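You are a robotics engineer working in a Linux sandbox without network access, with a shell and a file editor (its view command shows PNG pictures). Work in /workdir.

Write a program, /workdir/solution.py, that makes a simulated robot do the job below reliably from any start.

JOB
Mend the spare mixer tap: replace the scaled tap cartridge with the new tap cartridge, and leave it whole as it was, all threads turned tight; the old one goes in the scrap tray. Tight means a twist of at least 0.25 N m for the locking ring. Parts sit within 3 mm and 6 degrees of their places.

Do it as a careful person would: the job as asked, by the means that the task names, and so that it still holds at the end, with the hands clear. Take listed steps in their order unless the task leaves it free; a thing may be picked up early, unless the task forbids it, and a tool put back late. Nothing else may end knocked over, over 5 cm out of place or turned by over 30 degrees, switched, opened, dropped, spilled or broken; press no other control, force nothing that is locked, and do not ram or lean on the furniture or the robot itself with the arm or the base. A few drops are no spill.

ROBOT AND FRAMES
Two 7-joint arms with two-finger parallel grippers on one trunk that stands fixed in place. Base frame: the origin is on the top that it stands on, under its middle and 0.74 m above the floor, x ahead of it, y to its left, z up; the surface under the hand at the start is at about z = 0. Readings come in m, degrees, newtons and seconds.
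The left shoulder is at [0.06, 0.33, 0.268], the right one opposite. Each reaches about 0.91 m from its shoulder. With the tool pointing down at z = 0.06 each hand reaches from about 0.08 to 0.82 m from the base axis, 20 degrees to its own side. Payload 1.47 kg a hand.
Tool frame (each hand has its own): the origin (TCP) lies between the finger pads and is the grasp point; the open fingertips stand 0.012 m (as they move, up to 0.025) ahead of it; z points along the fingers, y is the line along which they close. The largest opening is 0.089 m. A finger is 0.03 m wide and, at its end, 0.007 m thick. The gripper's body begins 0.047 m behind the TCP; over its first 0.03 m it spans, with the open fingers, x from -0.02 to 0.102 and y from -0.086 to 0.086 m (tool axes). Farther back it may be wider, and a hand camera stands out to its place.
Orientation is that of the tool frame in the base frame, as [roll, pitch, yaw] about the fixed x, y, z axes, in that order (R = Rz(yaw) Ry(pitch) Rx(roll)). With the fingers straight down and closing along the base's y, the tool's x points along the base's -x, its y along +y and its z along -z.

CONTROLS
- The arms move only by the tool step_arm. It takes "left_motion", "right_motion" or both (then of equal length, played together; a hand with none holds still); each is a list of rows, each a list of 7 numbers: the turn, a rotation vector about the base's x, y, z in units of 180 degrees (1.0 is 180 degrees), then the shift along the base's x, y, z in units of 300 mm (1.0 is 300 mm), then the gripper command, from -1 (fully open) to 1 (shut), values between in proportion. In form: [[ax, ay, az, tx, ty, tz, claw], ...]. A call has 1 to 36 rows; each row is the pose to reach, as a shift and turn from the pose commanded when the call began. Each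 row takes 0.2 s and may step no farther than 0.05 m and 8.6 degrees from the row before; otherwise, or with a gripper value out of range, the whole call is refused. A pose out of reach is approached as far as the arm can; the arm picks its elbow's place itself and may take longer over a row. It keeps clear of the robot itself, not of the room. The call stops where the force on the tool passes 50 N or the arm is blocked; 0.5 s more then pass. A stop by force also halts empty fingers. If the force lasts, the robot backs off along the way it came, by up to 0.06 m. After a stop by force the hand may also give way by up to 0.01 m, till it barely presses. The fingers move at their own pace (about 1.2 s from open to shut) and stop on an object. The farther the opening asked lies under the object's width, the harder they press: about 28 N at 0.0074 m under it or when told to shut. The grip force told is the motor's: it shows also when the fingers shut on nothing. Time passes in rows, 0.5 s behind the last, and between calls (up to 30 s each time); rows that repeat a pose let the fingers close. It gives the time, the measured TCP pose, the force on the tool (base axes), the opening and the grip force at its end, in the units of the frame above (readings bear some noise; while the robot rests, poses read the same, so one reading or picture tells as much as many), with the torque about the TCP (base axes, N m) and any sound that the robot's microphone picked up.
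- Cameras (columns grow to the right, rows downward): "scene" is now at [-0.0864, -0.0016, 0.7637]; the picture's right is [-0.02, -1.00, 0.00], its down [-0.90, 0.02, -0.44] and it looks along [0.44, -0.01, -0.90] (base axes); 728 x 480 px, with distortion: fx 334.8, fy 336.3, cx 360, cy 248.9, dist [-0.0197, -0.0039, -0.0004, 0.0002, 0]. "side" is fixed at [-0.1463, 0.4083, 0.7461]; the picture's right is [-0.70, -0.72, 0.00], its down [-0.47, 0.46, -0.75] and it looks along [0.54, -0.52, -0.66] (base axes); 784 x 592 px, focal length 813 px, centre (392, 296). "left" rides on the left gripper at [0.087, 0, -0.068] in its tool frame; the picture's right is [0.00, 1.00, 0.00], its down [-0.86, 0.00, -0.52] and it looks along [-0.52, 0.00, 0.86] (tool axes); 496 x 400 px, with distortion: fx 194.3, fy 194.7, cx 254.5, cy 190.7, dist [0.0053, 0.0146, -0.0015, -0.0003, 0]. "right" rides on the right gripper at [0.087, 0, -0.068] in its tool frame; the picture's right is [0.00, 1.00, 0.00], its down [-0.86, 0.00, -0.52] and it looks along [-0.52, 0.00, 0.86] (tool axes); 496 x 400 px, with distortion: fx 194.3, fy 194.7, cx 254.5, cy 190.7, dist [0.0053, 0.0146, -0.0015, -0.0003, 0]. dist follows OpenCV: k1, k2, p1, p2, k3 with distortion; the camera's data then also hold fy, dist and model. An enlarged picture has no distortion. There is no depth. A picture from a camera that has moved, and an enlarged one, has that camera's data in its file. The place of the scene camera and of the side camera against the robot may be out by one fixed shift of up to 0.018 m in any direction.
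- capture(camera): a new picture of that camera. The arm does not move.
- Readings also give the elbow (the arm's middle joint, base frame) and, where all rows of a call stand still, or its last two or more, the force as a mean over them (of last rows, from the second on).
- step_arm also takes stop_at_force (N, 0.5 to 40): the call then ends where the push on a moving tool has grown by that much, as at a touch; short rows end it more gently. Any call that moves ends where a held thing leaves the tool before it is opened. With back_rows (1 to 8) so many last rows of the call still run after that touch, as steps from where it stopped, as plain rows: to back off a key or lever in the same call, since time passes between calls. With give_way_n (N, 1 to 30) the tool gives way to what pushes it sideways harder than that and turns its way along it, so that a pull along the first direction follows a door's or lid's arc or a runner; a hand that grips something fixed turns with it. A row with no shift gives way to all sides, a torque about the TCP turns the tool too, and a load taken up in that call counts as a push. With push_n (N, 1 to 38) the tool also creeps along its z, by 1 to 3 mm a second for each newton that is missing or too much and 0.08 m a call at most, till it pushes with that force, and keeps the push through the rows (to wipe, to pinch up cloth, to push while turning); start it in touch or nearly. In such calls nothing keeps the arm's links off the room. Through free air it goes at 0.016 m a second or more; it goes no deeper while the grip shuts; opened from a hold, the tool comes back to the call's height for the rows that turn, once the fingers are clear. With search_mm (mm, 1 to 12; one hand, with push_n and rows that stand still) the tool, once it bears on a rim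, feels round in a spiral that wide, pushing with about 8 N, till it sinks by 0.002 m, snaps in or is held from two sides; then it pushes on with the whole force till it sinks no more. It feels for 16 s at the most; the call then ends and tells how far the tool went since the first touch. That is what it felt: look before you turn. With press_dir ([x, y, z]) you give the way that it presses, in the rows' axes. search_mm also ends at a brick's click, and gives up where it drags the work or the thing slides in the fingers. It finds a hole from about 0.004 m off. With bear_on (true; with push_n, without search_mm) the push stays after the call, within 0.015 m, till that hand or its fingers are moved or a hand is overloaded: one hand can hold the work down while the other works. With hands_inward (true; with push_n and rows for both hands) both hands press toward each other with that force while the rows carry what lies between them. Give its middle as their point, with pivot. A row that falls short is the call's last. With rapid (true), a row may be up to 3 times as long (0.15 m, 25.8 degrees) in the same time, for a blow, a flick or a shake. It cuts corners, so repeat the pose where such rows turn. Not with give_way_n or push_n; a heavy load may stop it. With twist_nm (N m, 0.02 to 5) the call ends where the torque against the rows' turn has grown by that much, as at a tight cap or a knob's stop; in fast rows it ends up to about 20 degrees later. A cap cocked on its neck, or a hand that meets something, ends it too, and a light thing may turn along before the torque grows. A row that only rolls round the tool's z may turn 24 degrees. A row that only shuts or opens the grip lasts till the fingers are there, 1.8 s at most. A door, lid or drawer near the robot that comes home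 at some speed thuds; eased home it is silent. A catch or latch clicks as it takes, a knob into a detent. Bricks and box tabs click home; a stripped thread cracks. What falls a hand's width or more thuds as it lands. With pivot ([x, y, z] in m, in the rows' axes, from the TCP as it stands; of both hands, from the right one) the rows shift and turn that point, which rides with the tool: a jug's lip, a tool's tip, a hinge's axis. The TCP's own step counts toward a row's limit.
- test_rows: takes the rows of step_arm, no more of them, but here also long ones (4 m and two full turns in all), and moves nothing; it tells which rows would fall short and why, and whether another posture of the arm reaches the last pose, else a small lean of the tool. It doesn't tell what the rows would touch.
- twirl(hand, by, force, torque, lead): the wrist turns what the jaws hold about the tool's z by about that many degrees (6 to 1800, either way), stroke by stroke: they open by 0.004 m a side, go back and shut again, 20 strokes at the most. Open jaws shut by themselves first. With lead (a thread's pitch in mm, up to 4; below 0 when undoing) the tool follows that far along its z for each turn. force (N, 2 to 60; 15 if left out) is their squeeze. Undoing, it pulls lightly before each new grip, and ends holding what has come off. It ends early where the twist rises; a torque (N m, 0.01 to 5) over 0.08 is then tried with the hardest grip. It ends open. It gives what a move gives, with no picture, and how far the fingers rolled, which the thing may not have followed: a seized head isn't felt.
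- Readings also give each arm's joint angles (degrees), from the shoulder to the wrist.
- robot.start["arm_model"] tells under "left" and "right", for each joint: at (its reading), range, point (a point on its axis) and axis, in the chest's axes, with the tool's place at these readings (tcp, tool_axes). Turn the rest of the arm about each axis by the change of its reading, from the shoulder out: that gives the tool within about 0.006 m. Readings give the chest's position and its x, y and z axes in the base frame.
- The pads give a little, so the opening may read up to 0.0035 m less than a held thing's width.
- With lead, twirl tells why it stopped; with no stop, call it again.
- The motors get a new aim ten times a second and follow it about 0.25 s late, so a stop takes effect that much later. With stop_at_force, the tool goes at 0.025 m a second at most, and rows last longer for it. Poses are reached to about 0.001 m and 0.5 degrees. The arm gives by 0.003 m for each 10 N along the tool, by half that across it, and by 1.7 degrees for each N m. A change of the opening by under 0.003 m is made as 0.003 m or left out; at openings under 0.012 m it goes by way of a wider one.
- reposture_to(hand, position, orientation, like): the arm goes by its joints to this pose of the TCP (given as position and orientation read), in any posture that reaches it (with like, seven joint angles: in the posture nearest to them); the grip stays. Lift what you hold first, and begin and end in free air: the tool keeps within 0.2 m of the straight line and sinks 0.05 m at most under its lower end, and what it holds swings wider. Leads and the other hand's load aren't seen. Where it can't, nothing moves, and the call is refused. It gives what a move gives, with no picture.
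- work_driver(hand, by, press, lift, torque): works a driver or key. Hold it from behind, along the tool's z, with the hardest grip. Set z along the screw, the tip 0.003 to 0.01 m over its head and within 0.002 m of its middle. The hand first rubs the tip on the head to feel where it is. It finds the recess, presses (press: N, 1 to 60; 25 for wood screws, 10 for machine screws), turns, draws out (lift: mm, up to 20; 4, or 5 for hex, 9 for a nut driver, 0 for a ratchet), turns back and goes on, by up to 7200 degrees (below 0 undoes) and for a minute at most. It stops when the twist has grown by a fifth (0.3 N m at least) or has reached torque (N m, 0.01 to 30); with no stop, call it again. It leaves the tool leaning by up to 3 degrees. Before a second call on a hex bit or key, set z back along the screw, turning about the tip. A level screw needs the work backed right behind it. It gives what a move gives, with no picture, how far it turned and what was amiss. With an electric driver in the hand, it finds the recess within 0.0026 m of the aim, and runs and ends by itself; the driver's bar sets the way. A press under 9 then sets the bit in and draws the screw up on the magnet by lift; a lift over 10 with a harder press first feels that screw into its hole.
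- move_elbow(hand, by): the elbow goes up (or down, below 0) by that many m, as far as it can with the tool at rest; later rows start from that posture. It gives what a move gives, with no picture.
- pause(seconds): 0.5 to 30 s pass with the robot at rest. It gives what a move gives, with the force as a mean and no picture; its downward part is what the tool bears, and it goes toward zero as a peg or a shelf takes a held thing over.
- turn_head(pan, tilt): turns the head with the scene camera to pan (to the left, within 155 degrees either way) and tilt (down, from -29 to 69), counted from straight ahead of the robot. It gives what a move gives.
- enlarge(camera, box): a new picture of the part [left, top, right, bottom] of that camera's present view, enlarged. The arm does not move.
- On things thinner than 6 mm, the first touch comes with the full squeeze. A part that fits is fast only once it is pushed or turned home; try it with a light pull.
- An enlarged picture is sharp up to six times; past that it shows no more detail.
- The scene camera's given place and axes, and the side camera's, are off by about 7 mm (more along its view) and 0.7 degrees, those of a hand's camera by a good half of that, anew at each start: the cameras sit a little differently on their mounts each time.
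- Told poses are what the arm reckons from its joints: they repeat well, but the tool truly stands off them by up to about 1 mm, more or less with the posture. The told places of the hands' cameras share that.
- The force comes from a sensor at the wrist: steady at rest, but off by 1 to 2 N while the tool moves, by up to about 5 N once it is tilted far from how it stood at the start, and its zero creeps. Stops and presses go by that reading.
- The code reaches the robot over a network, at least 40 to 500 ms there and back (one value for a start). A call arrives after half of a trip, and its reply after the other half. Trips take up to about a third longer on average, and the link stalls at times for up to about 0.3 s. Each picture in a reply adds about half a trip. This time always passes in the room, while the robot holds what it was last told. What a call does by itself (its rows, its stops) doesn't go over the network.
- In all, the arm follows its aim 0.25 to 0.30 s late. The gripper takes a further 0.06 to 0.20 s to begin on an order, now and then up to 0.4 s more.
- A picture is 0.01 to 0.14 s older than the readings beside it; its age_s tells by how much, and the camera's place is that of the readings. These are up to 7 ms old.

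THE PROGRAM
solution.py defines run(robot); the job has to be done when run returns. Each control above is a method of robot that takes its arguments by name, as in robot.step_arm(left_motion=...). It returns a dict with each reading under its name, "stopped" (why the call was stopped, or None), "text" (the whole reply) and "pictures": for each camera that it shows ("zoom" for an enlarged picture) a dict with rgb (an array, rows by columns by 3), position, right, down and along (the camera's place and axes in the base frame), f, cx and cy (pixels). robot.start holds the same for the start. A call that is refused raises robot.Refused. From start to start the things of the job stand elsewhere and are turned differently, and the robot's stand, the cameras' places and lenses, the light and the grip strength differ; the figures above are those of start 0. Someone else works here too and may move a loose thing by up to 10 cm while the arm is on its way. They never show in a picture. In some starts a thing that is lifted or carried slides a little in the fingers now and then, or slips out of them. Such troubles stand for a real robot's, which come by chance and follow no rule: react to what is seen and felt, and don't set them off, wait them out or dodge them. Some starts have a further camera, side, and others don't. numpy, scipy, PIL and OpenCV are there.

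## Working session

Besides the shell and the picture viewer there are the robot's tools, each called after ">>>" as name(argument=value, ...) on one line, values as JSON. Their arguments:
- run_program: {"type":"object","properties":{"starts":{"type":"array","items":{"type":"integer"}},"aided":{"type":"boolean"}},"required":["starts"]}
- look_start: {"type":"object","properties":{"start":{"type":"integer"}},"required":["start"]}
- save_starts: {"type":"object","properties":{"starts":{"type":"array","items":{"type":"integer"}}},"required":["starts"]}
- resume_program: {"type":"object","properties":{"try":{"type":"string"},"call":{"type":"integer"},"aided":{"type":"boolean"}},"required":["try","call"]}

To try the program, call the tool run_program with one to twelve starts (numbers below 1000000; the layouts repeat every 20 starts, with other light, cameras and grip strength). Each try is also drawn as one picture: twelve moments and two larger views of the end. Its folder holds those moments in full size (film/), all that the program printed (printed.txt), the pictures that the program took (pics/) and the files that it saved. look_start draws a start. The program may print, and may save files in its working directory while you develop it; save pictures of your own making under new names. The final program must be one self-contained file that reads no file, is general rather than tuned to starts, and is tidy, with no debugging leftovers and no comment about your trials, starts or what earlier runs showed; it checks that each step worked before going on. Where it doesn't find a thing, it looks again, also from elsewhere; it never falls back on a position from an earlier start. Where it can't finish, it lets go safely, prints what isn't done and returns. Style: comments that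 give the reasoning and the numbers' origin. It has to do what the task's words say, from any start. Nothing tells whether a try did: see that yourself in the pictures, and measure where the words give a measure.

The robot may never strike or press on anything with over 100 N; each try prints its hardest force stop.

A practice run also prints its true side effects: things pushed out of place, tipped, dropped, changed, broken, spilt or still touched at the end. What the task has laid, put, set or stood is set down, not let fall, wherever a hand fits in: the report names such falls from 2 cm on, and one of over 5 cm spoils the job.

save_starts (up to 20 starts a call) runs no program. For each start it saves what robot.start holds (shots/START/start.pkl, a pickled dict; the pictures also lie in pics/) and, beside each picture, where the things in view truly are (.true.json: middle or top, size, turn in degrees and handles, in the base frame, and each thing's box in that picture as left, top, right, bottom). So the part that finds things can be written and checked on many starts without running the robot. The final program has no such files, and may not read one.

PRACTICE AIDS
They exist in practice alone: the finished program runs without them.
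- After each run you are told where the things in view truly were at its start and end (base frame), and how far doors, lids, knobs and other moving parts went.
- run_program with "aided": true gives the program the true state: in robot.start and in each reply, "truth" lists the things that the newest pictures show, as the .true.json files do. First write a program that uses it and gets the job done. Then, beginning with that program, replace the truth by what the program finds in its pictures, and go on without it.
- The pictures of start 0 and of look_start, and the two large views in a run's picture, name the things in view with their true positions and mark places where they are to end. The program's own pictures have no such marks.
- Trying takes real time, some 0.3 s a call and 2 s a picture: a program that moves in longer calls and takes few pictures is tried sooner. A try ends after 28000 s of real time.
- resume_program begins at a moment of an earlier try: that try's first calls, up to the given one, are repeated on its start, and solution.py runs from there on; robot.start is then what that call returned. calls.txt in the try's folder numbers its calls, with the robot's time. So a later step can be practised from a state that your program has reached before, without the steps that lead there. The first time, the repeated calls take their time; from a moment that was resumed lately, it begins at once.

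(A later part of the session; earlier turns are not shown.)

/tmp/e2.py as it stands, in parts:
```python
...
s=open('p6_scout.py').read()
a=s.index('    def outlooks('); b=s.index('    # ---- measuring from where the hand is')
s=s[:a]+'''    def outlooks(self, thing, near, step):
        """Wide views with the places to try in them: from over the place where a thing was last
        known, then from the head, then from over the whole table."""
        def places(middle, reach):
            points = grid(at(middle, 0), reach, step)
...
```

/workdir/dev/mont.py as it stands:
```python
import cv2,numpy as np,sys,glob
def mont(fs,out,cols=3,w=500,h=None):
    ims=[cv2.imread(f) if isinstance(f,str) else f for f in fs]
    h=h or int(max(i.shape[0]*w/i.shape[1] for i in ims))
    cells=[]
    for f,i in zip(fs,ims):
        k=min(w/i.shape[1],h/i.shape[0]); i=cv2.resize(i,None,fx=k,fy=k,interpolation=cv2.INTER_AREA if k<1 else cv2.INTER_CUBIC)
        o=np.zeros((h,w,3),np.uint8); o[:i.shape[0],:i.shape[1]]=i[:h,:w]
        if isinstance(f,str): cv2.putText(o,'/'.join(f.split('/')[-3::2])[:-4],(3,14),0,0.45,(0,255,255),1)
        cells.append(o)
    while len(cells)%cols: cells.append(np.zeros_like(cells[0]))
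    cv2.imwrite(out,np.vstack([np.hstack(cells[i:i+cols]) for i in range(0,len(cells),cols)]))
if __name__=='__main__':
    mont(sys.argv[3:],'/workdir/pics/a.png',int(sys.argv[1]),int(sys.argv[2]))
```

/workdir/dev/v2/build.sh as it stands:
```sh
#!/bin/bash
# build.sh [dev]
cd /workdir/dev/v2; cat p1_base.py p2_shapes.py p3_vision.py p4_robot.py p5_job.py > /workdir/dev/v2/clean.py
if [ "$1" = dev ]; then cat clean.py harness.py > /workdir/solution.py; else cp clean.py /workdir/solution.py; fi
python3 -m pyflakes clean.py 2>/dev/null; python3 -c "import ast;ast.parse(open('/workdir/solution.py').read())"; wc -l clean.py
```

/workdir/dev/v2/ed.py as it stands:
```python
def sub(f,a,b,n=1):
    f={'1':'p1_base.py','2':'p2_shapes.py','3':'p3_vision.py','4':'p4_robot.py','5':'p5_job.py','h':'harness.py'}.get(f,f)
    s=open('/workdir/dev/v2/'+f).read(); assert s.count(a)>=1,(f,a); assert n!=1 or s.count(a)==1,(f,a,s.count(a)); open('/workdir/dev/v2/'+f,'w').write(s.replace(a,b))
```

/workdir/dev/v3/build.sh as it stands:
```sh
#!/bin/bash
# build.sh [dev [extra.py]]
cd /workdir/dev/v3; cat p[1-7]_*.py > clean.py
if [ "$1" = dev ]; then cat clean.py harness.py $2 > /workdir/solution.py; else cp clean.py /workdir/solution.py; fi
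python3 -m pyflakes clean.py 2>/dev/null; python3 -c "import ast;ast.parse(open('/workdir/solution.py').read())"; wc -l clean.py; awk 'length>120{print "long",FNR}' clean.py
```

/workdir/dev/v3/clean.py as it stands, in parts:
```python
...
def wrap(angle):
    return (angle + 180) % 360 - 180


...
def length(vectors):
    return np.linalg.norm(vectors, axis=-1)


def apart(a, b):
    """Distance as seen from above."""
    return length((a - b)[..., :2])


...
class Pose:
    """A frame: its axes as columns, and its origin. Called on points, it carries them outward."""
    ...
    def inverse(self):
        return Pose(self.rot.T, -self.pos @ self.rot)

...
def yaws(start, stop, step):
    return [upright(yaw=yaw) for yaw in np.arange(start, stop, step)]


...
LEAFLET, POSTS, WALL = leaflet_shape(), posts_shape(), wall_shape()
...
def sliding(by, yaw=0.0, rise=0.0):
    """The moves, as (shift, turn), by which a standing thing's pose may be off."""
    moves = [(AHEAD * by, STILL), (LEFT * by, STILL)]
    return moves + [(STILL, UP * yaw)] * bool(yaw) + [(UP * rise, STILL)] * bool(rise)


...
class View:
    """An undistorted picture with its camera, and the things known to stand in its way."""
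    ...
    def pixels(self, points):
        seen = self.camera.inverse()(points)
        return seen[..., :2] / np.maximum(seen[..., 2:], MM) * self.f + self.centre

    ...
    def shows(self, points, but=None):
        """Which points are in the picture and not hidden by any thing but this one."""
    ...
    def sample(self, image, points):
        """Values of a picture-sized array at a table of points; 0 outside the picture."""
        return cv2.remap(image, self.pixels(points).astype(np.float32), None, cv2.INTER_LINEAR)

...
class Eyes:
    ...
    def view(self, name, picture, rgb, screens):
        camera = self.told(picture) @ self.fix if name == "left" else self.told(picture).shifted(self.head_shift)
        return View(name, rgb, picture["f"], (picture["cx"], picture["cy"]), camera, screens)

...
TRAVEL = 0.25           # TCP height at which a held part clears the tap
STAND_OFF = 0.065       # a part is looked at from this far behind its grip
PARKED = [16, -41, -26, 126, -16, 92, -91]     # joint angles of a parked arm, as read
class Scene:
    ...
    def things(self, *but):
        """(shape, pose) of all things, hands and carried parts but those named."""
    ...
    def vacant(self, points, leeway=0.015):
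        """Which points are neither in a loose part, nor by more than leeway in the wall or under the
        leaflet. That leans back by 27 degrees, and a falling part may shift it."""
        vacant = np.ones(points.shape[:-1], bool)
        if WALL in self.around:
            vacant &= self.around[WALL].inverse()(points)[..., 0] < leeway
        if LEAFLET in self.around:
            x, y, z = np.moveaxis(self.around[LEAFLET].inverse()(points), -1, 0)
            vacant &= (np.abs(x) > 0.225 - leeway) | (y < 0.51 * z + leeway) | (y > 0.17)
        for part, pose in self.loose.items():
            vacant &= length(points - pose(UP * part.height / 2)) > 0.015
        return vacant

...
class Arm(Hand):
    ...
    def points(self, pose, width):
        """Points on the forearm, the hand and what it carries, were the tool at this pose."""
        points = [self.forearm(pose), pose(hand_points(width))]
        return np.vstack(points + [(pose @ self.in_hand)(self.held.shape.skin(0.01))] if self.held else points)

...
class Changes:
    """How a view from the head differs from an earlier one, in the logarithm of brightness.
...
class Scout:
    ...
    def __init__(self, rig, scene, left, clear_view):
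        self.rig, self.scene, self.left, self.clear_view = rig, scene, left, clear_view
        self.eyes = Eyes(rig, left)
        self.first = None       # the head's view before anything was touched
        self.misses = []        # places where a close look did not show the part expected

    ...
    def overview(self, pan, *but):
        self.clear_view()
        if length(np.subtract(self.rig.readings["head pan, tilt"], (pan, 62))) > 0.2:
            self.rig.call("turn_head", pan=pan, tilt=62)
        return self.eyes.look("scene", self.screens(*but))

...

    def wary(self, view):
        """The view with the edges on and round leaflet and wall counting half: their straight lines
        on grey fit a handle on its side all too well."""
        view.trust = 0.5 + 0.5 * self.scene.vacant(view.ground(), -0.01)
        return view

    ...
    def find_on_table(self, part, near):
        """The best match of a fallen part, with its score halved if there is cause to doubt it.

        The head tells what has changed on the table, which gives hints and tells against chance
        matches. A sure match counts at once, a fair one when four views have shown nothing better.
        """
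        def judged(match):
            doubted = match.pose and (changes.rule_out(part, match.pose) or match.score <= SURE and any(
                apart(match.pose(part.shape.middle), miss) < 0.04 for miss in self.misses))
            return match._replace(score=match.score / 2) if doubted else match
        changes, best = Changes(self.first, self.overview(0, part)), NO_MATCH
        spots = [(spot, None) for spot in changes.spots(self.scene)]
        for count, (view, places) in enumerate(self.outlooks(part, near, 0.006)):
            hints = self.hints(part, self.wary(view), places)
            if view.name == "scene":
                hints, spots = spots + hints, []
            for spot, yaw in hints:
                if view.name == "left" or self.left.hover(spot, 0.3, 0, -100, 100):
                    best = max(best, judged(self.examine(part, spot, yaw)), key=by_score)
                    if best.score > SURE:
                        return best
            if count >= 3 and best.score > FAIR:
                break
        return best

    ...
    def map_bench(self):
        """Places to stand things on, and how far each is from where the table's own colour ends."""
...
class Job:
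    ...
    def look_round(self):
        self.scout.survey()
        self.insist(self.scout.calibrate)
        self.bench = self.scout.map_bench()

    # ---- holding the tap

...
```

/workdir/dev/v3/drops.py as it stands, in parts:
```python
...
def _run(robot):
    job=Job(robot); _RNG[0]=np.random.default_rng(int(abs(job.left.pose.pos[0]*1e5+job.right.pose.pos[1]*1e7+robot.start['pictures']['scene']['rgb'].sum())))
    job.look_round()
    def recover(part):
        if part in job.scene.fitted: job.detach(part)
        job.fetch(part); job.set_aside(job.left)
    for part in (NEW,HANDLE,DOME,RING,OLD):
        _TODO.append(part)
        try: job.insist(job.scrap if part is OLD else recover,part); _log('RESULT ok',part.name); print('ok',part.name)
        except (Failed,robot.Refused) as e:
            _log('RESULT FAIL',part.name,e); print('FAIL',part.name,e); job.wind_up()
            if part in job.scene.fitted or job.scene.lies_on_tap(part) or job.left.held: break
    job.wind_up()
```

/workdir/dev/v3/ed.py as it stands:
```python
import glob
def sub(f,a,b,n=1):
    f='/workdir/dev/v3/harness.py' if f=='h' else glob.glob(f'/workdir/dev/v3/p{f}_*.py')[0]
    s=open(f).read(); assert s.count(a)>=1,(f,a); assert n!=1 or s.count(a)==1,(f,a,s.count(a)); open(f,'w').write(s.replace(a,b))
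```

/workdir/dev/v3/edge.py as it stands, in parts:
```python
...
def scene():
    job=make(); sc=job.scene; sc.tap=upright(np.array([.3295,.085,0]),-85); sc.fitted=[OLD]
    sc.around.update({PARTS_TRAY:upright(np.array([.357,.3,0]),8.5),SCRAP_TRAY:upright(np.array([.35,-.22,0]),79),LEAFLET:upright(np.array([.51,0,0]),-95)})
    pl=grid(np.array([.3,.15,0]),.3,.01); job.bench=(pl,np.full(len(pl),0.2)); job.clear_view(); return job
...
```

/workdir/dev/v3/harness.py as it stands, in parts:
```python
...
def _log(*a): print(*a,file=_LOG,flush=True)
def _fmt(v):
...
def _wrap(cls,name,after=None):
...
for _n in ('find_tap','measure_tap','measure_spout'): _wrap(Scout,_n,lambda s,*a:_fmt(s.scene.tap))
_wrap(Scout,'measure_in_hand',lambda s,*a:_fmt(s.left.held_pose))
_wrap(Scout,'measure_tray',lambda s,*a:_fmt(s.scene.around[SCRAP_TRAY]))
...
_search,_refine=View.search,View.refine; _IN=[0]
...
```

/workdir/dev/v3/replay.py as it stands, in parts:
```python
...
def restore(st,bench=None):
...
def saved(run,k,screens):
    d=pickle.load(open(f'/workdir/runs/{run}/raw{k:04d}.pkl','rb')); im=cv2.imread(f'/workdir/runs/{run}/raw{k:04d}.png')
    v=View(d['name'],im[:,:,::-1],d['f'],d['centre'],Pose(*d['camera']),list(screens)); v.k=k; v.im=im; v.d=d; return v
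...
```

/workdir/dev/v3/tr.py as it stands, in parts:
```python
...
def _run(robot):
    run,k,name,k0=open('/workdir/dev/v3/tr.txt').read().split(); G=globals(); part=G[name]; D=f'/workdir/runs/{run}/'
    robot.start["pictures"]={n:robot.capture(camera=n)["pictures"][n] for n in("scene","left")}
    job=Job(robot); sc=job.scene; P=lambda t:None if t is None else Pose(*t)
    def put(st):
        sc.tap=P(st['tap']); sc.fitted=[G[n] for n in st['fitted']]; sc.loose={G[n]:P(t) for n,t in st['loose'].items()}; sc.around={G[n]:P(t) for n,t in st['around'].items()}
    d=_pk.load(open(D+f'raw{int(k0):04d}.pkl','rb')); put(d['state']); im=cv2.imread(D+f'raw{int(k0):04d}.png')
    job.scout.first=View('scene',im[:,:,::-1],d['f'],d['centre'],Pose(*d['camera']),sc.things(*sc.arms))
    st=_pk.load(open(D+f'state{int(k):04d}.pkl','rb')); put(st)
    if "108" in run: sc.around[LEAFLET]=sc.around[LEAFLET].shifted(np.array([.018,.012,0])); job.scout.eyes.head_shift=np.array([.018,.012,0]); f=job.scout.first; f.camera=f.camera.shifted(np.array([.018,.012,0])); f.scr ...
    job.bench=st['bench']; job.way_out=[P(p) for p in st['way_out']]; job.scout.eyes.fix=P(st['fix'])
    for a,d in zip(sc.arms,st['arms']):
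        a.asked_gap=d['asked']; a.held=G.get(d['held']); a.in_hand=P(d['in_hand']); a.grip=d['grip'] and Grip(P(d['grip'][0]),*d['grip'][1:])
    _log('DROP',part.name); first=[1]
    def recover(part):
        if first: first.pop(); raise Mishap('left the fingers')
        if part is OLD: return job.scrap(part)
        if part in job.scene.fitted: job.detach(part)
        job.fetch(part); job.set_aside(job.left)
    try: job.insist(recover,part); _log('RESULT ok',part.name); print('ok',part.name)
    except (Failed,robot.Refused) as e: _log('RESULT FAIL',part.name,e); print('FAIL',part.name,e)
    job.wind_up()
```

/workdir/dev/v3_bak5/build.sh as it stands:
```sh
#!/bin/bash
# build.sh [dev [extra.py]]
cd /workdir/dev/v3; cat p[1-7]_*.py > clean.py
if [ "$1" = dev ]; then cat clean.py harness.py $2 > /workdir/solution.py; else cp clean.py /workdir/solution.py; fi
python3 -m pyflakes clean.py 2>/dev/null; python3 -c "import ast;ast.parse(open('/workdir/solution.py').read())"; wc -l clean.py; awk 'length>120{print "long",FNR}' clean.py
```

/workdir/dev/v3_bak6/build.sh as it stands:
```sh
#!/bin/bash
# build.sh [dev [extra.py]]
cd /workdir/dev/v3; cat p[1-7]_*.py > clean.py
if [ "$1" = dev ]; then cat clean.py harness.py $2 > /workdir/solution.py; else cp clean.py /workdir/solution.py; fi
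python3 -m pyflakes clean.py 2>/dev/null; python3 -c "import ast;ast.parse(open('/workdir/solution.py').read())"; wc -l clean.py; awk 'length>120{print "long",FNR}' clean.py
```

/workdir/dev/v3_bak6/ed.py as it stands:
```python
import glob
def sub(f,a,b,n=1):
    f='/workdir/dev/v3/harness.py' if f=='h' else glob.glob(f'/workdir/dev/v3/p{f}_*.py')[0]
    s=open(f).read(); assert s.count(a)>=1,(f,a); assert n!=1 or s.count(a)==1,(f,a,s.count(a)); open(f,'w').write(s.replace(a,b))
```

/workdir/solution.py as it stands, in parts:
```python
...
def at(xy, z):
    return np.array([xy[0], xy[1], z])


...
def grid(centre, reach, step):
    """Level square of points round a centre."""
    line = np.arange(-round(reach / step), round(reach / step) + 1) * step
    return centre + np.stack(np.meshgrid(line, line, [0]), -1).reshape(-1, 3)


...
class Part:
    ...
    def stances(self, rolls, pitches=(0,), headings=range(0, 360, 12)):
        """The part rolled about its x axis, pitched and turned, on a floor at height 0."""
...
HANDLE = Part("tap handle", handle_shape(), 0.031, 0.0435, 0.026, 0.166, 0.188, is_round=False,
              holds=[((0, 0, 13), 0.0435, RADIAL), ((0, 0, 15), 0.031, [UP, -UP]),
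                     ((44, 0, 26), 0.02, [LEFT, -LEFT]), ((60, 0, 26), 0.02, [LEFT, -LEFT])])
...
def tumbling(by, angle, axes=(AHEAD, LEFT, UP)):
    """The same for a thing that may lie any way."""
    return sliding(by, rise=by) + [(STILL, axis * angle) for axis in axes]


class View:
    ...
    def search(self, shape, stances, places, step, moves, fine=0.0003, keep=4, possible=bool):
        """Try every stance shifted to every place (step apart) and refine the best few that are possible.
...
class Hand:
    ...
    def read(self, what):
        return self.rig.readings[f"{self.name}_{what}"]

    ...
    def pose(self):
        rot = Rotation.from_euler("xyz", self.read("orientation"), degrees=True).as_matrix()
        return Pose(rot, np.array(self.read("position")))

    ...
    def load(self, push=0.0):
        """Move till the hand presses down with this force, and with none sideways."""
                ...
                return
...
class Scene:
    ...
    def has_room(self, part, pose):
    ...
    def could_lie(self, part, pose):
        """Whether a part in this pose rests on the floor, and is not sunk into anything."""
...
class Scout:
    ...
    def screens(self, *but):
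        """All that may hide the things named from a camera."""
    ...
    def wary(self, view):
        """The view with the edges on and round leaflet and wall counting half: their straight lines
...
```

```bash
cd /workdir/dev/v3; cp /workdir/solution.py /workdir/dev/solution_050.py; cat > h1.py <<'E'
exec(open('/workdir/dev/v3/replay.py').read().split("if __name__=='__main__':\n    a=")[0])
for run,ks in (('049_start124',(198,205,212,213)),('049_start136',(198,))):
  for k in ks:
    d=pickle.load(open(f'/workdir/runs/{run}/raw{k:04d}.pkl','rb')); job=restore(d['state']); s=job.scout; tr=d['truth']['tap handle']
    if k==ks[0]: print(tr)
    v=s.wary(saved(run,k,s.screens(HANDLE))); sh=HANDLE.shape
    st=HANDLE.stances(np.arange(0,360,22.5),(-75,-58,-40,-25,-10,0,10,25,40),range(0,360,12))
    st=[p for p in st if abs(p.tilt-tr['tilt'])<15]
    ms=v.search(sh,st,grid(at(tr['centre'],0),0.012,0.004),0.004,tumbling(0.002,8),keep=6)
    for m in ms[:3]: print(run,k,_fmt(m),np.round(m.pose(sh.middle)*1000),np.round(Rotation.from_matrix(m.pose.rot).as_euler('xyz',degrees=True)),job.scene.could_lie(HANDLE,m.pose),job.scene.has_room(HANDLE,m.pose),flush=True)
E
time python3 h1.py; cd /tmp/mock; python3 /workdir/dev/mont.py 4 380 v0198.jpg v0205.jpg v0212.jpg v0213.jpg
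```

```text
{'name': 'tap handle', 'centre': [0.4, -0.06, 0.043], 'size': [0.111, 0.044, 0.031], 'yaw': -168.0, 'tilt': 145, 'foot_top_z': [-0.003, 0.088]}
049_start124 198 <(434.9,-55.3,37.6|-167.7,143.9) s=0.26> [399. -62.  45.] [ 176.  -36. -168.] True True
049_start124 198 <(429.9,-53.5,32.8|-172.7,136.7) s=0.20> [396. -62.  44.] [-165.  -41. -173.] True True
049_start124 198 <(439.6,-44.2,25.7|-160.4,152.7) s=0.16> [407. -61.  25.] [-164.  -22. -160.] False False
049_start124 205 <(436.1,-53.2,37.4|-168.0,144.1) s=0.52> [401. -60.  44.] [ 177.  -36. -168.] False False
049_start124 205 <(356.3,-85.4,37.5|14.9,142.0) s=0.23> [378. -86.   8.] [158.  32.  15.] False True
049_start124 205 <(430.8,-39.1,42.1|-156.7,155.1) s=0.19> [399. -58.  38.] [-161.  -16. -157.] False False
049_start124 212 <(436.2,-55.0,38.5|-167.9,144.0) s=0.48> [401. -62.  46.] [ 178.  -36. -168.] True True
049_start124 212 <(436.3,-55.0,38.3|-167.9,144.1) s=0.48> [401. -62.  45.] [ 178.  -36. -168.] True True
049_start124 212 <(436.2,-54.9,38.6|-167.9,144.0) s=0.48> [401. -62.  46.] [ 178.  -36. -168.] True True
049_start124 213 <(436.5,-55.4,37.7|-167.6,144.1) s=0.48> [401. -62.  45.] [ 176.  -36. -168.] False False
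049_start124 213 <(436.3,-55.1,38.8|-167.9,144.0) s=0.47> [401. -62.  46.] [ 178.  -36. -168.] True True
049_start124 213 <(436.3,-55.1,38.7|-167.9,144.0) s=0.47> [401. -62.  46.] [ 178.  -36. -168.] True True
{'name': 'tap handle', 'centre': [0.499, 0.113, 0.05], 'size': [0.111, 0.044, 0.031], 'yaw': 23.0, 'tilt': 109, 'foot_top_z': [-0.01, 0.109]}
049_start136 198 <(465.3,102.7,37.5|34.9,111.3) s=0.17> [492. 110.  62.] [142. -63.  35.] True True
049_start136 198 <(463.6,107.6,30.5|7.1,109.2) s=0.14> [489. 106.  57.] [162. -70.   7.] True True
049_start136 198 <(464.3,121.4,24.1|15.3,105.4) s=0.05> [489. 117.  51.] [137. -69.  15.] True True
real	0m52.000s
user	0m51.697s
sys	0m0.193s
```

View /workdir/pics/a.png

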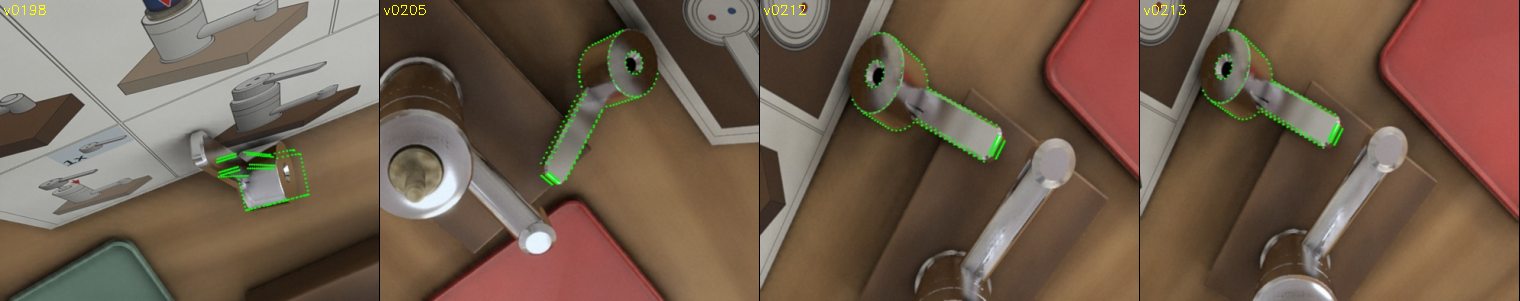

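```bash
cd /workdir/dev/v3; cat > h2.py <<'E'
exec(open('/workdir/dev/v3/replay.py').read().split("if __name__=='__main__':\n    a=")[0])
import glob
for d in sorted(glob.glob('/workdir/runs/034_*')+glob.glob('/workdir/runs/049_*')+glob.glob('/workdir/runs/044_*')):
    last=None; out=[]
    for f in sorted(glob.glob(d+'/raw*.pkl')):
        x=pickle.load(open(f,'rb')); t=x['truth'].get('leaflet'); m=x['state']['around'].get('LEAFLET')
        if not t or not m: continue
        p=Pose(*m); c=p(np.array([0,0.0965,0.133])); e=np.round(p.rot.T@(np.array(t['centre'])-c)*1000).astype(int)[:2].tolist()+[round(wrap(t['yaw']-p.yaw))]
        if e!=last: out.append(f'{f[-8:-4]}:{e}'); last=e
    print(d[-12:],' '.join(out))
E
python3 h2.py
```

```text
034_start100 0008:[9, 9, -1] 0048:[2, -2, -1]
034_start101 0008:[-1, 2, 2] 0047:[2, -1, 0] 0062:[2, 0, 0] 0168:[2, 2, 0] 0582:[2, 3, 0]
034_start103 0009:[2, 3, 1] 0048:[2, 0, 0] 0195:[2, 6, -1]
034_start105 0008:[-8, -5, 1] 0047:[2, 0, -1]
034_start106 0008:[1, 18, 0] 0047:[1, 1, 0]
034_start108 0008:[-15, 18, 0] 0175:[-14, 22, 1]
034_start111 0008:[9, -6, -1] 0047:[-3, 0, 1]
034_start114 0008:[-1, 10, 1] 0048:[2, 0, 1]
034_start117 0008:[0, -8, 1] 0048:[-1, 0, 1] 0130:[0, 5, 1]
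034_start119 0008:[-11, 8, 0]
/044_start69 0004:[1, -2, 0]
049_start122 0008:[-5, 8, 1] 0045:[-32, -2, -1]
049_start124 0008:[-10, 20, 0] 0046:[0, 0, 1] 0185:[-4, 24, 0]
049_start127 0008:[2, 10, 1] 0046:[2, -2, 0]
049_start129 0008:[10, 4, 1] 0046:[-1, -2, 0]
049_start132 0008:[-1, 5, -2] 0046:[2, -1, 0]
049_start136 0008:[-15, 10, 0] 0047:[1, -1, -1] 0159:[1, 1, -1]
```

```bash
cd /workdir/dev/v3; cat > h3.py <<'E'
exec(open('/workdir/dev/v3/replay.py').read().split("if __name__=='__main__':\n    a=")[0])
import glob
sys.path.insert(0,'/workdir/dev'); from mont import mont
ims=[]
for d in sorted(glob.glob('/workdir/runs/034_*')+glob.glob('/workdir/runs/049_*')+glob.glob('/workdir/runs/028_*'))[:28]:
    run=d.split('/')[-1]; k=None
    for f in sorted(glob.glob(d+'/raw*.pkl')):
        x=pickle.load(open(f,'rb'))
        if x['name']=='scene' and int(f[-8:-4])>35: k=int(f[-8:-4]); break
    if not k or 'WALL' not in x['state']['around'] and 0: continue
    job=restore(x['state']); scene=job.scene; view=saved(run,k,job.scout.screens())
    places = grid(np.array([0.35, 0, 0]), 0.8, 0.01).reshape(161, 161, 3)
    hues, floor = view.sample(view.hues(), places), scene.floor(places)
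    bare = view.shows(places.reshape(-1, 3)).reshape(161, 161) & (floor == 0)
    wood = length(hues - np.median(hues[bare & (apart(places, scene.tap.pos) < 0.2)], axis=0)) < 0.13
    lab=ndimage.label(ndimage.binary_opening(wood&bare,iterations=2))[0]
    big=np.bincount(lab[lab>0]).argmax()
    hull=cv2.convexHull(places[lab==big][:,:2].astype(np.float32))[:,0]
    im=view.im.copy(); cv2.polylines(im,[view.pixels(np.c_[hull,np.zeros(len(hull))]).astype(np.int32)],True,(0,255,0),2); ims.append(im)
    print(run,np.round(hull.min(0),2),np.round(hull.max(0),2))
mont(ims,'/workdir/pics/a.png',5,300)
E
python3 h3.py
```

```text
034_start100 [ 0.2  -0.55] [0.68 0.04]
034_start105 [-0.16 -0.55] [0.69 0.58]
034_start108 [-0.15 -0.56] [0.71 0.62]
034_start111 [-0.1  -0.55] [0.69 0.1 ]
034_start114 [-0.17 -0.59] [0.67 0.6 ]
034_start117 [-0.13 -0.45] [0.7  0.54]
049_start122 [-0.05 -0.79] [0.74 0.63]
049_start124 [-0.14 -0.5 ] [0.41 0.58]
049_start127 [-0.13 -0.64] [0.73 0.54]
049_start129 [-0.13 -0.53] [0.69 0.64]
049_start132 [-0.09 -0.77] [0.7  0.17]
049_start136 [-0.1  -0.54] [0.72 0.33]
```

View /workdir/pics/a.png

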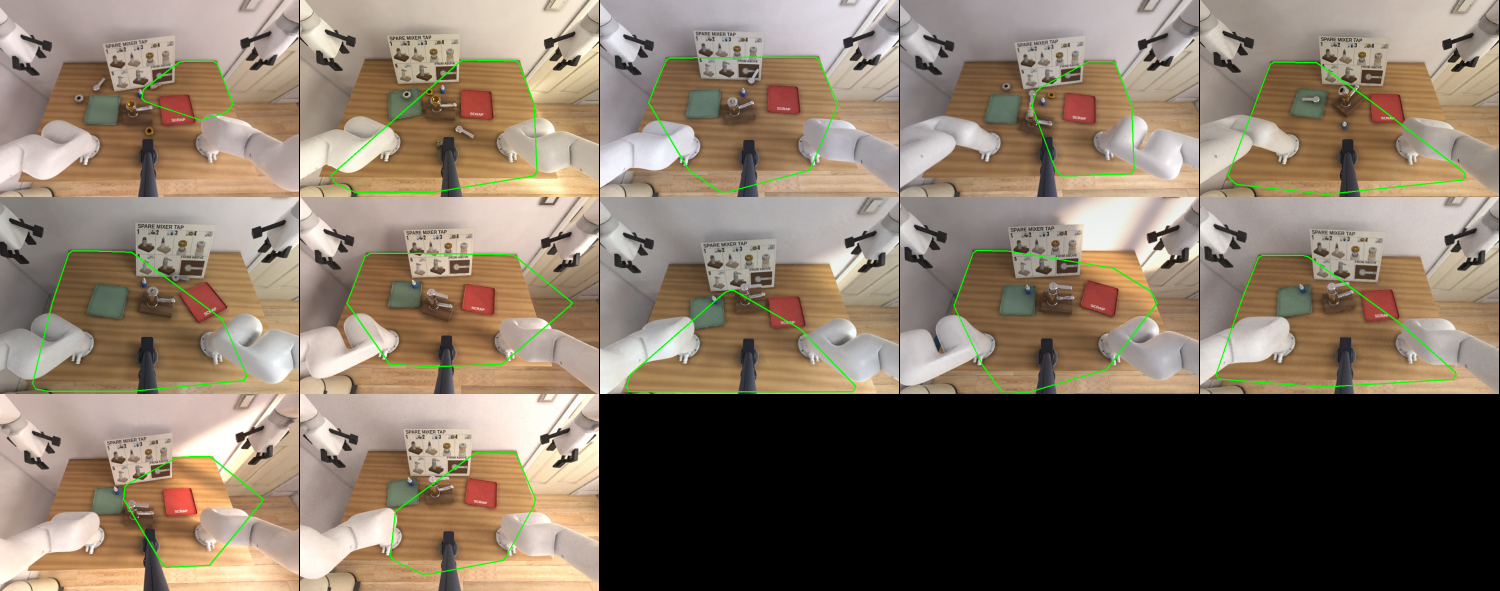

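```bash
cd /workdir/dev/v3; cat > h4.py <<'E'
exec(open('/workdir/dev/v3/replay.py').read().split("if __name__=='__main__':\n    a=")[0])
import glob
for d in sorted(glob.glob('/workdir/runs/034_*')+glob.glob('/workdir/runs/049_*')):
    run=d.split('/')[-1]; out=[]; n=0
    for f in sorted(glob.glob(d+'/raw*.pkl')):
        x=pickle.load(open(f,'rb')); k=int(f[-8:-4])
        if x['name']!='scene' or k<40 or x['f']>500 or abs(x['camera'][0][1,2])>0.1 or 'LEAFLET' not in x['state']['around']: continue
        n+=1
        if n not in (1,2,4,6): continue
        job=restore(x['state']); scene=job.scene; view=saved(run,k,job.scout.screens(LEAFLET)); pose=scene.around[LEAFLET]; t=x['truth']['leaflet']
        m=view.search(LEAFLET,yaws(pose.yaw-12,pose.yaw+13,4),grid(pose.pos,0.05,0.005),0.005,sliding(0.003,2),0.0015,2)[0]
        def err(p): return np.round(p.rot.T@(np.array(t['centre'])-p(np.array([0,0.0965,0.133])))*1000).astype(int)[:2].tolist()+[round(wrap(t['yaw']-p.yaw))]
        out.append(f'{k}: {err(pose)}->{err(m.pose)} s={m.score:.2f}')
    print(run,' | '.join(out),flush=True)
E
python3 h4.py
```

```text
034_start100 490: [2, -2, -1]->[10, 8, -2] s=0.59
034_start101 
034_start103 
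034_start105 596: [2, 0, -1]->[-8, -6, 1] s=0.58
034_start106 
034_start108 205: [-14, 22, 1]->[-13, 18, 0] s=0.50 | 259: [-14, 22, 1]->[-13, 18, 0] s=0.49 | 380: [-14, 22, 1]->[-13, 18, 0] s=0.50 | 511: [-14, 22, 1]->[-14, 18, 0] s=0.50
034_start111 562: [-3, 0, 1]->[10, -7, 0] s=0.66 | 714: [-3, 0, 1]->[10, -7, -1] s=0.66 | 1013: [-3, 0, 1]->[10, -7, -1] s=0.66 | 1296: [-3, 0, 1]->[10, -7, -1] s=0.66
034_start114 363: [2, 0, 1]->[0, 9, 1] s=0.55 | 434: [2, 0, 1]->[0, 9, 1] s=0.55
034_start117 157: [0, 5, 1]->[1, -14, 2] s=0.49 | 220: [0, 5, 1]->[1, -8, 0] s=0.49 | 664: [0, 5, 1]->[3, -8, 0] s=0.47
034_start119 
049_start122 45: [-32, -2, -1]->[-9, -6, 2] s=0.56 | 63: [-32, -2, -1]->[-9, -6, 2] s=0.56 | 201: [-32, -2, -1]->[-9, -6, 2] s=0.56
049_start124 46: [0, 0, 1]->[-1, -5, 1] s=0.51 | 62: [0, 0, 1]->[-1, -5, 0] s=0.51 | 193: [-4, 24, 0]->[-2, -4, 0] s=0.56 | 276: [-4, 24, 0]->[-2, -4, 0] s=0.55
049_start127 46: [2, -2, 0]->[-1, -2, 1] s=0.56 | 64: [2, -2, 0]->[-1, -2, 1] s=0.56 | 173: [2, -2, 0]->[-1, -2, 1] s=0.56 | 407: [2, -2, 0]->[-1, -2, 1] s=0.56
049_start129 46: [-1, -2, 0]->[-1, -1, 1] s=0.60 | 62: [-1, -2, 0]->[-1, -1, 1] s=0.60 | 123: [-1, -2, 0]->[-1, -1, 1] s=0.57 | 218: [-1, -2, 0]->[-1, -1, 1] s=0.60
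049_start132 46: [2, -1, 0]->[7, -8, -3] s=0.52 | 62: [2, -1, 0]->[7, -8, -3] s=0.52 | 176: [2, -1, 0]->[7, -9, -3] s=0.51 | 242: [2, -1, 0]->[7, -8, -3] s=0.52
049_start136 47: [1, -1, -1]->[0, -2, 0] s=0.44 | 64: [1, -1, -1]->[0, -2, 0] s=0.45 | 167: [1, 1, -1]->[1, -1, 1] s=0.43 | 304: [1, 1, -1]->[0, 0, 0] s=0.40
```

```bash
cd /workdir/dev/v3; cat > e6.py <<'E'
from ed import sub
sub('5','''        """Which points are neither in a loose part, nor by more than leeway in the wall or under the
        leaflet. That leans back by 27 degrees, and a falling part may shift it."""
        vacant = np.ones(points.shape[:-1], bool)
''','''        """Which points are over the table, and neither in a loose part, nor by more than leeway in an
        arm's post, in the wall or under the leaflet. That leans back by 27 degrees."""
        vacant = np.abs(points[..., 1]) < TABLE_WIDTH / 2
        for arm in self.arms:
            vacant &= apart(points, arm.shoulder) > 0.07 - leeway
''')
sub('5','''STAND_OFF = 0.065 ''','''TABLE_WIDTH = 1.2       # as the head sees it; the hands do not go down beyond, where nothing is known
STAND_OFF = 0.065 ''')
sub('6','''        self.misses = [] ''','''        self.leaflet = None     # the leaflet's pose as the head last saw it
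        self.misses = [] ''')
sub('6','''        changes, best = Changes(self.first''','''        self.follow_leaflet()
        changes, best = Changes(self.first''')
sub('6','''    def wary(self, view):''','''    def follow_leaflet(self):
        """A falling part may shift the leaflet. The step from one view of the head's to the next
        tells by how much, free of that camera's error."""
        pose = self.scene.around.get(LEAFLET)
        if pose:
            view, stances = self.overview(0, LEAFLET), yaws(pose.yaw - 12, pose.yaw + 13, 4)
            match = view.search(LEAFLET, stances, grid(pose.pos, 0.05, 0.005), 0.005, sliding(0.003, 2), 0.0015, 2)[0]
            if match.score > 0.35:
                self.scene.around[LEAFLET] = match.pose @ (self.leaflet or match.pose).inverse() @ pose
                self.leaflet = match.pose

    def wary(self, view):''')
sub('7','''        self.bench = self.scout.map_bench()
''','''        self.bench = self.scout.map_bench()
        self.scout.follow_leaflet()
''')
sub('h',"_wrap(Scout,'measure_in_hand'","_wrap(Scout,'follow_leaflet',lambda s,*a:_fmt(s.scene.around.get(LEAFLET)))\n_wrap(Scout,'measure_in_hand'")
s=open('tr.py').read()
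s=s.replace("    st=_pk.load(open(D+f'state","""    p=sc.around[LEAFLET]; job.scout.leaflet=View('scene',im[:,:,::-1],d['f'],d['centre'],Pose(*d['camera']),sc.things(LEAFLET,*sc.arms)).__class__.search.__call__ and _search(View('scene',im[:,:,::-1],d['f'],d['centre'],Pose(*d['camera']),sc.things(LEAFLET,*sc.arms)),LEAFLET,yaws(p.yaw-12,p.yaw+13,4),grid(p.pos,0.05,0.005),0.005,sliding(0.003,2),0.0015,2)[0].pose
    job.scout.eyes.head_shift=d['camera'][1]-np.array(robot.start['pictures']['scene']['position']); _log('shift',job.scout.eyes.head_shift)
    st=_pk.load(open(D+f'state""",1)
open('tr.py','w').write(s)
E
python3 e6.py; echo "049_start124 164 HANDLE 46" > tr.txt; ls /workdir/runs/049_start124/state016* /workdir/runs/049_start124/raw004*; ./build.sh dev tr.py; sed -n 160,166p /workdir/runs/049_start124/calls.txt; sed -n 272,282p /workdir/runs/049_start124/log.txt | cut -c1-140
```

```text
/workdir/runs/049_start124/raw0041.pkl
/workdir/runs/049_start124/raw0041.png
/workdir/runs/049_start124/raw0042.pkl
/workdir/runs/049_start124/raw0042.png
/workdir/runs/049_start124/raw0046.pkl
/workdir/runs/049_start124/raw0046.png
/workdir/runs/049_start124/state0164.pkl
2148 clean.py
160 327.1 s step_arm
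161 328.5 s step_arm
162 331.1 s step_arm
163 332.7 s step_arm
164 334.7 s step_arm
165 337.5 s pause
166 339.5 s step_arm
  . 160 l (311.9,20.6,191.9|96.1,179.8) F=[3.6, -2.4, -14.6] T=0.00 g=0.0437 t=327.1 q=[-42, -66, 70, 129, 59, 89, 100]
  . 161 l (312.3,20.3,200.1|96.1,179.8) F=[-3.9, 2.4, -2.1] T=-0.01 g=0.0437 t=328.5 q=[-42, -65, 69, 128, 58, 90, 101]
  # 161 step_arm ['heard: pop']
. 162 l (313.9,13.8,320.8|97.4,161.5) F=[-0.5, 0.3, -1.2] T=-0.02 g=0.0437 t=331.1 q=[-36, -61, 61, 115, 36, 90, 113]
DROP tap handle from 0.120
. 163 l (313.8,13.5,320.7|97.3,161.5) F=[-0.5, 0.3, -0.2] T=-0.02 g=0.0731 t=332.7 q=[-36, -61, 61, 115, 36, 90, 113]
. 164 l (313.6,13.6,320.8|97.3,161.5) F=[-0.5, 0.2, -0.2] T=-0.03 g=0.0 t=334.7 q=[-36, -61, 61, 115, 36, 90, 113]
164 regroup(tap handle)
  . 165 l (313.6,13.6,320.8|97.3,161.5) F=[-0.6, 0.3, -0.2] T=-0.03 g=0.0 t=337.5 q=[-36, -61, 61, 115, 36, 90, 113]
  165 l.get_clear()
    165 l.let_go()
```

>>> resume_program(try="049_start124", call=164)

```text
start 124: the program ran to its end; ended at 336 s after 2 calls; force stops 0; side effects: old tap is still touched; picture: runs/051_start124/film.png
truly, at the start (base frame, m): spare mixer tap middle [0.315, -0.009, 0.074], turned -84.0 degrees; new tap cartridge middle [0.322, 0.209, 0.042], turned -80.0 degrees; dome cover middle [0.312, 0.021, 0.148], turned -84.0 degrees; tap handle middle [0.316, -0.012, 0.182], turned -84.0 degrees; scrap tray top [0.258, -0.226, 0.004], turned -88.0 degrees; scrap tray middle [0.258, -0.226, 0.006], turned -88.0 degrees; leaflet middle [0.515, 0.049, 0.133], turned -85.0 degrees; parts tray middle [0.259, 0.254, 0.006], turned -80.0 degrees
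truly, at the end (base frame, m): spare mixer tap middle [0.315, -0.009, 0.074], turned -84.0 degrees; new tap cartridge middle [0.399, 0.33, 0.038], turned -126.0 degrees; dome cover middle [0.312, 0.021, 0.148], turned -84.0 degrees; tap handle middle [0.4, -0.058, 0.043], turned -168.0 degrees; scaled tap cartridge middle [0.312, 0.021, 0.15], turned -84.0 degrees; scrap tray top [0.258, -0.226, 0.004], turned -88.0 degrees; scrap tray middle [0.258, -0.226, 0.006], turned -88.0 degrees; leaflet middle [0.539, 0.055, 0.133], turned -86.0 degrees; parts tray middle [0.26, 0.255, 0.006], turned -80.0 degrees
^^^^^^^^^^^^^^^^^^^^^^^^^^^^^^^^^^^^^^^^^^^^^^^^^^^^^^^^^^^^^^^^^^^^^^^^^^^^^^^^^^^^^^^^^^^^^^^^^^^^^^^^^^^^^^^^^^^^^^^^^^^^^^^^^^^^^^^^^^^^^^^^^^^^^^^^^^^^^^^^^^^^^^^^^^^^^^^^^^^^^
  File "solution.py", line 680, in search
    found.append(self.refine(shape, pose, moves, max(step / 2, fine), fine))
                 ~~~~~~~~~~~^^^^^^^^^^^^^^^^^^^^^^^^^^^^^^^^^^^^^^^^^^^^^^^
  File "solution.py", line 2228, in _r
    if not _IN[0]: _draw(self,shape,r,f'refine {_fmt(r)}')
                   ~~~~~^^^^^^^^^^^^^^^^^^^^^^^^^^^^^^^^^^
  File "solution.py", line 2216, in _draw
    _log('  '*_D[0]+f'~ v{v.k:04d} {tag}')
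                          ^^^
AttributeError: 'View' object has no attribute 'k'
```

```bash
cd /workdir/dev/v3; python3 - <<'E'
import re
s=open('tr.py').read()
a=s.index("    p=sc.around[LEAFLET]; job.scout.leaflet="); b=s.index("\n",a)
s=s[:a]+"    p=sc.around[LEAFLET]; v=View('scene',im[:,:,::-1],d['f'],d['centre'],Pose(*d['camera']),sc.things(LEAFLET,*sc.arms)); v.k=0; v.im=im; job.scout.leaflet=v.search(LEAFLET,yaws(p.yaw-12,p.yaw+13,4),grid(p.pos,0.05,0.005),0.005,sliding(0.003,2),0.0015,2)[0].pose"+s[b:]
open('tr.py','w').write(s)
E
./build.sh dev tr.py
```

```text
2148 clean.py
```

>>> resume_program(try="049_start124", call=164)

```text
start 124: the program ran to its end; ended at 657 s after 106 calls; force stops 0; side effects: none; picture: runs/052_start124/film.png
truly, at the start (base frame, m): spare mixer tap middle [0.315, -0.009, 0.074], turned -84.0 degrees; new tap cartridge middle [0.322, 0.209, 0.042], turned -80.0 degrees; dome cover middle [0.312, 0.021, 0.148], turned -84.0 degrees; tap handle middle [0.316, -0.012, 0.182], turned -84.0 degrees; scrap tray top [0.258, -0.226, 0.004], turned -88.0 degrees; scrap tray middle [0.258, -0.226, 0.006], turned -88.0 degrees; leaflet middle [0.515, 0.049, 0.133], turned -85.0 degrees; parts tray middle [0.259, 0.254, 0.006], turned -80.0 degrees
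truly, at the end (base frame, m): spare mixer tap middle [0.315, -0.009, 0.074], turned -84.0 degrees; new tap cartridge middle [0.399, 0.33, 0.038], turned -126.0 degrees; dome cover middle [0.312, 0.021, 0.148], turned -84.0 degrees; tap handle middle [0.514, 0.381, 0.016], turned 0.0 degrees; scaled tap cartridge middle [0.312, 0.021, 0.15], turned -84.0 degrees; scrap tray top [0.258, -0.226, 0.004], turned -88.0 degrees; parts tray middle [0.26, 0.255, 0.006], turned -80.0 degrees; scrap tray middle [0.258, -0.226, 0.006], turned -88.0 degrees
ok tap handle
```

```bash
cd /workdir/dev/v3; cp -r /workdir/dev/v3 /workdir/dev/v3_bak7; sed -e "s/for part in (NEW,HANDLE,DOME,RING,OLD):/for part in [globals()[n] for n in open('\/workdir\/dev\/v3\/drops.txt').read().split()]:/" drops.py > drops2.py; echo "HANDLE" > drops.txt; grep -n "drops.txt" drops2.py; ./build.sh dev drops2.py
```

```text
20:    for part in [globals()[n] for n in open('/workdir/dev/v3/drops.txt').read().split()]:
2148 clean.py
```

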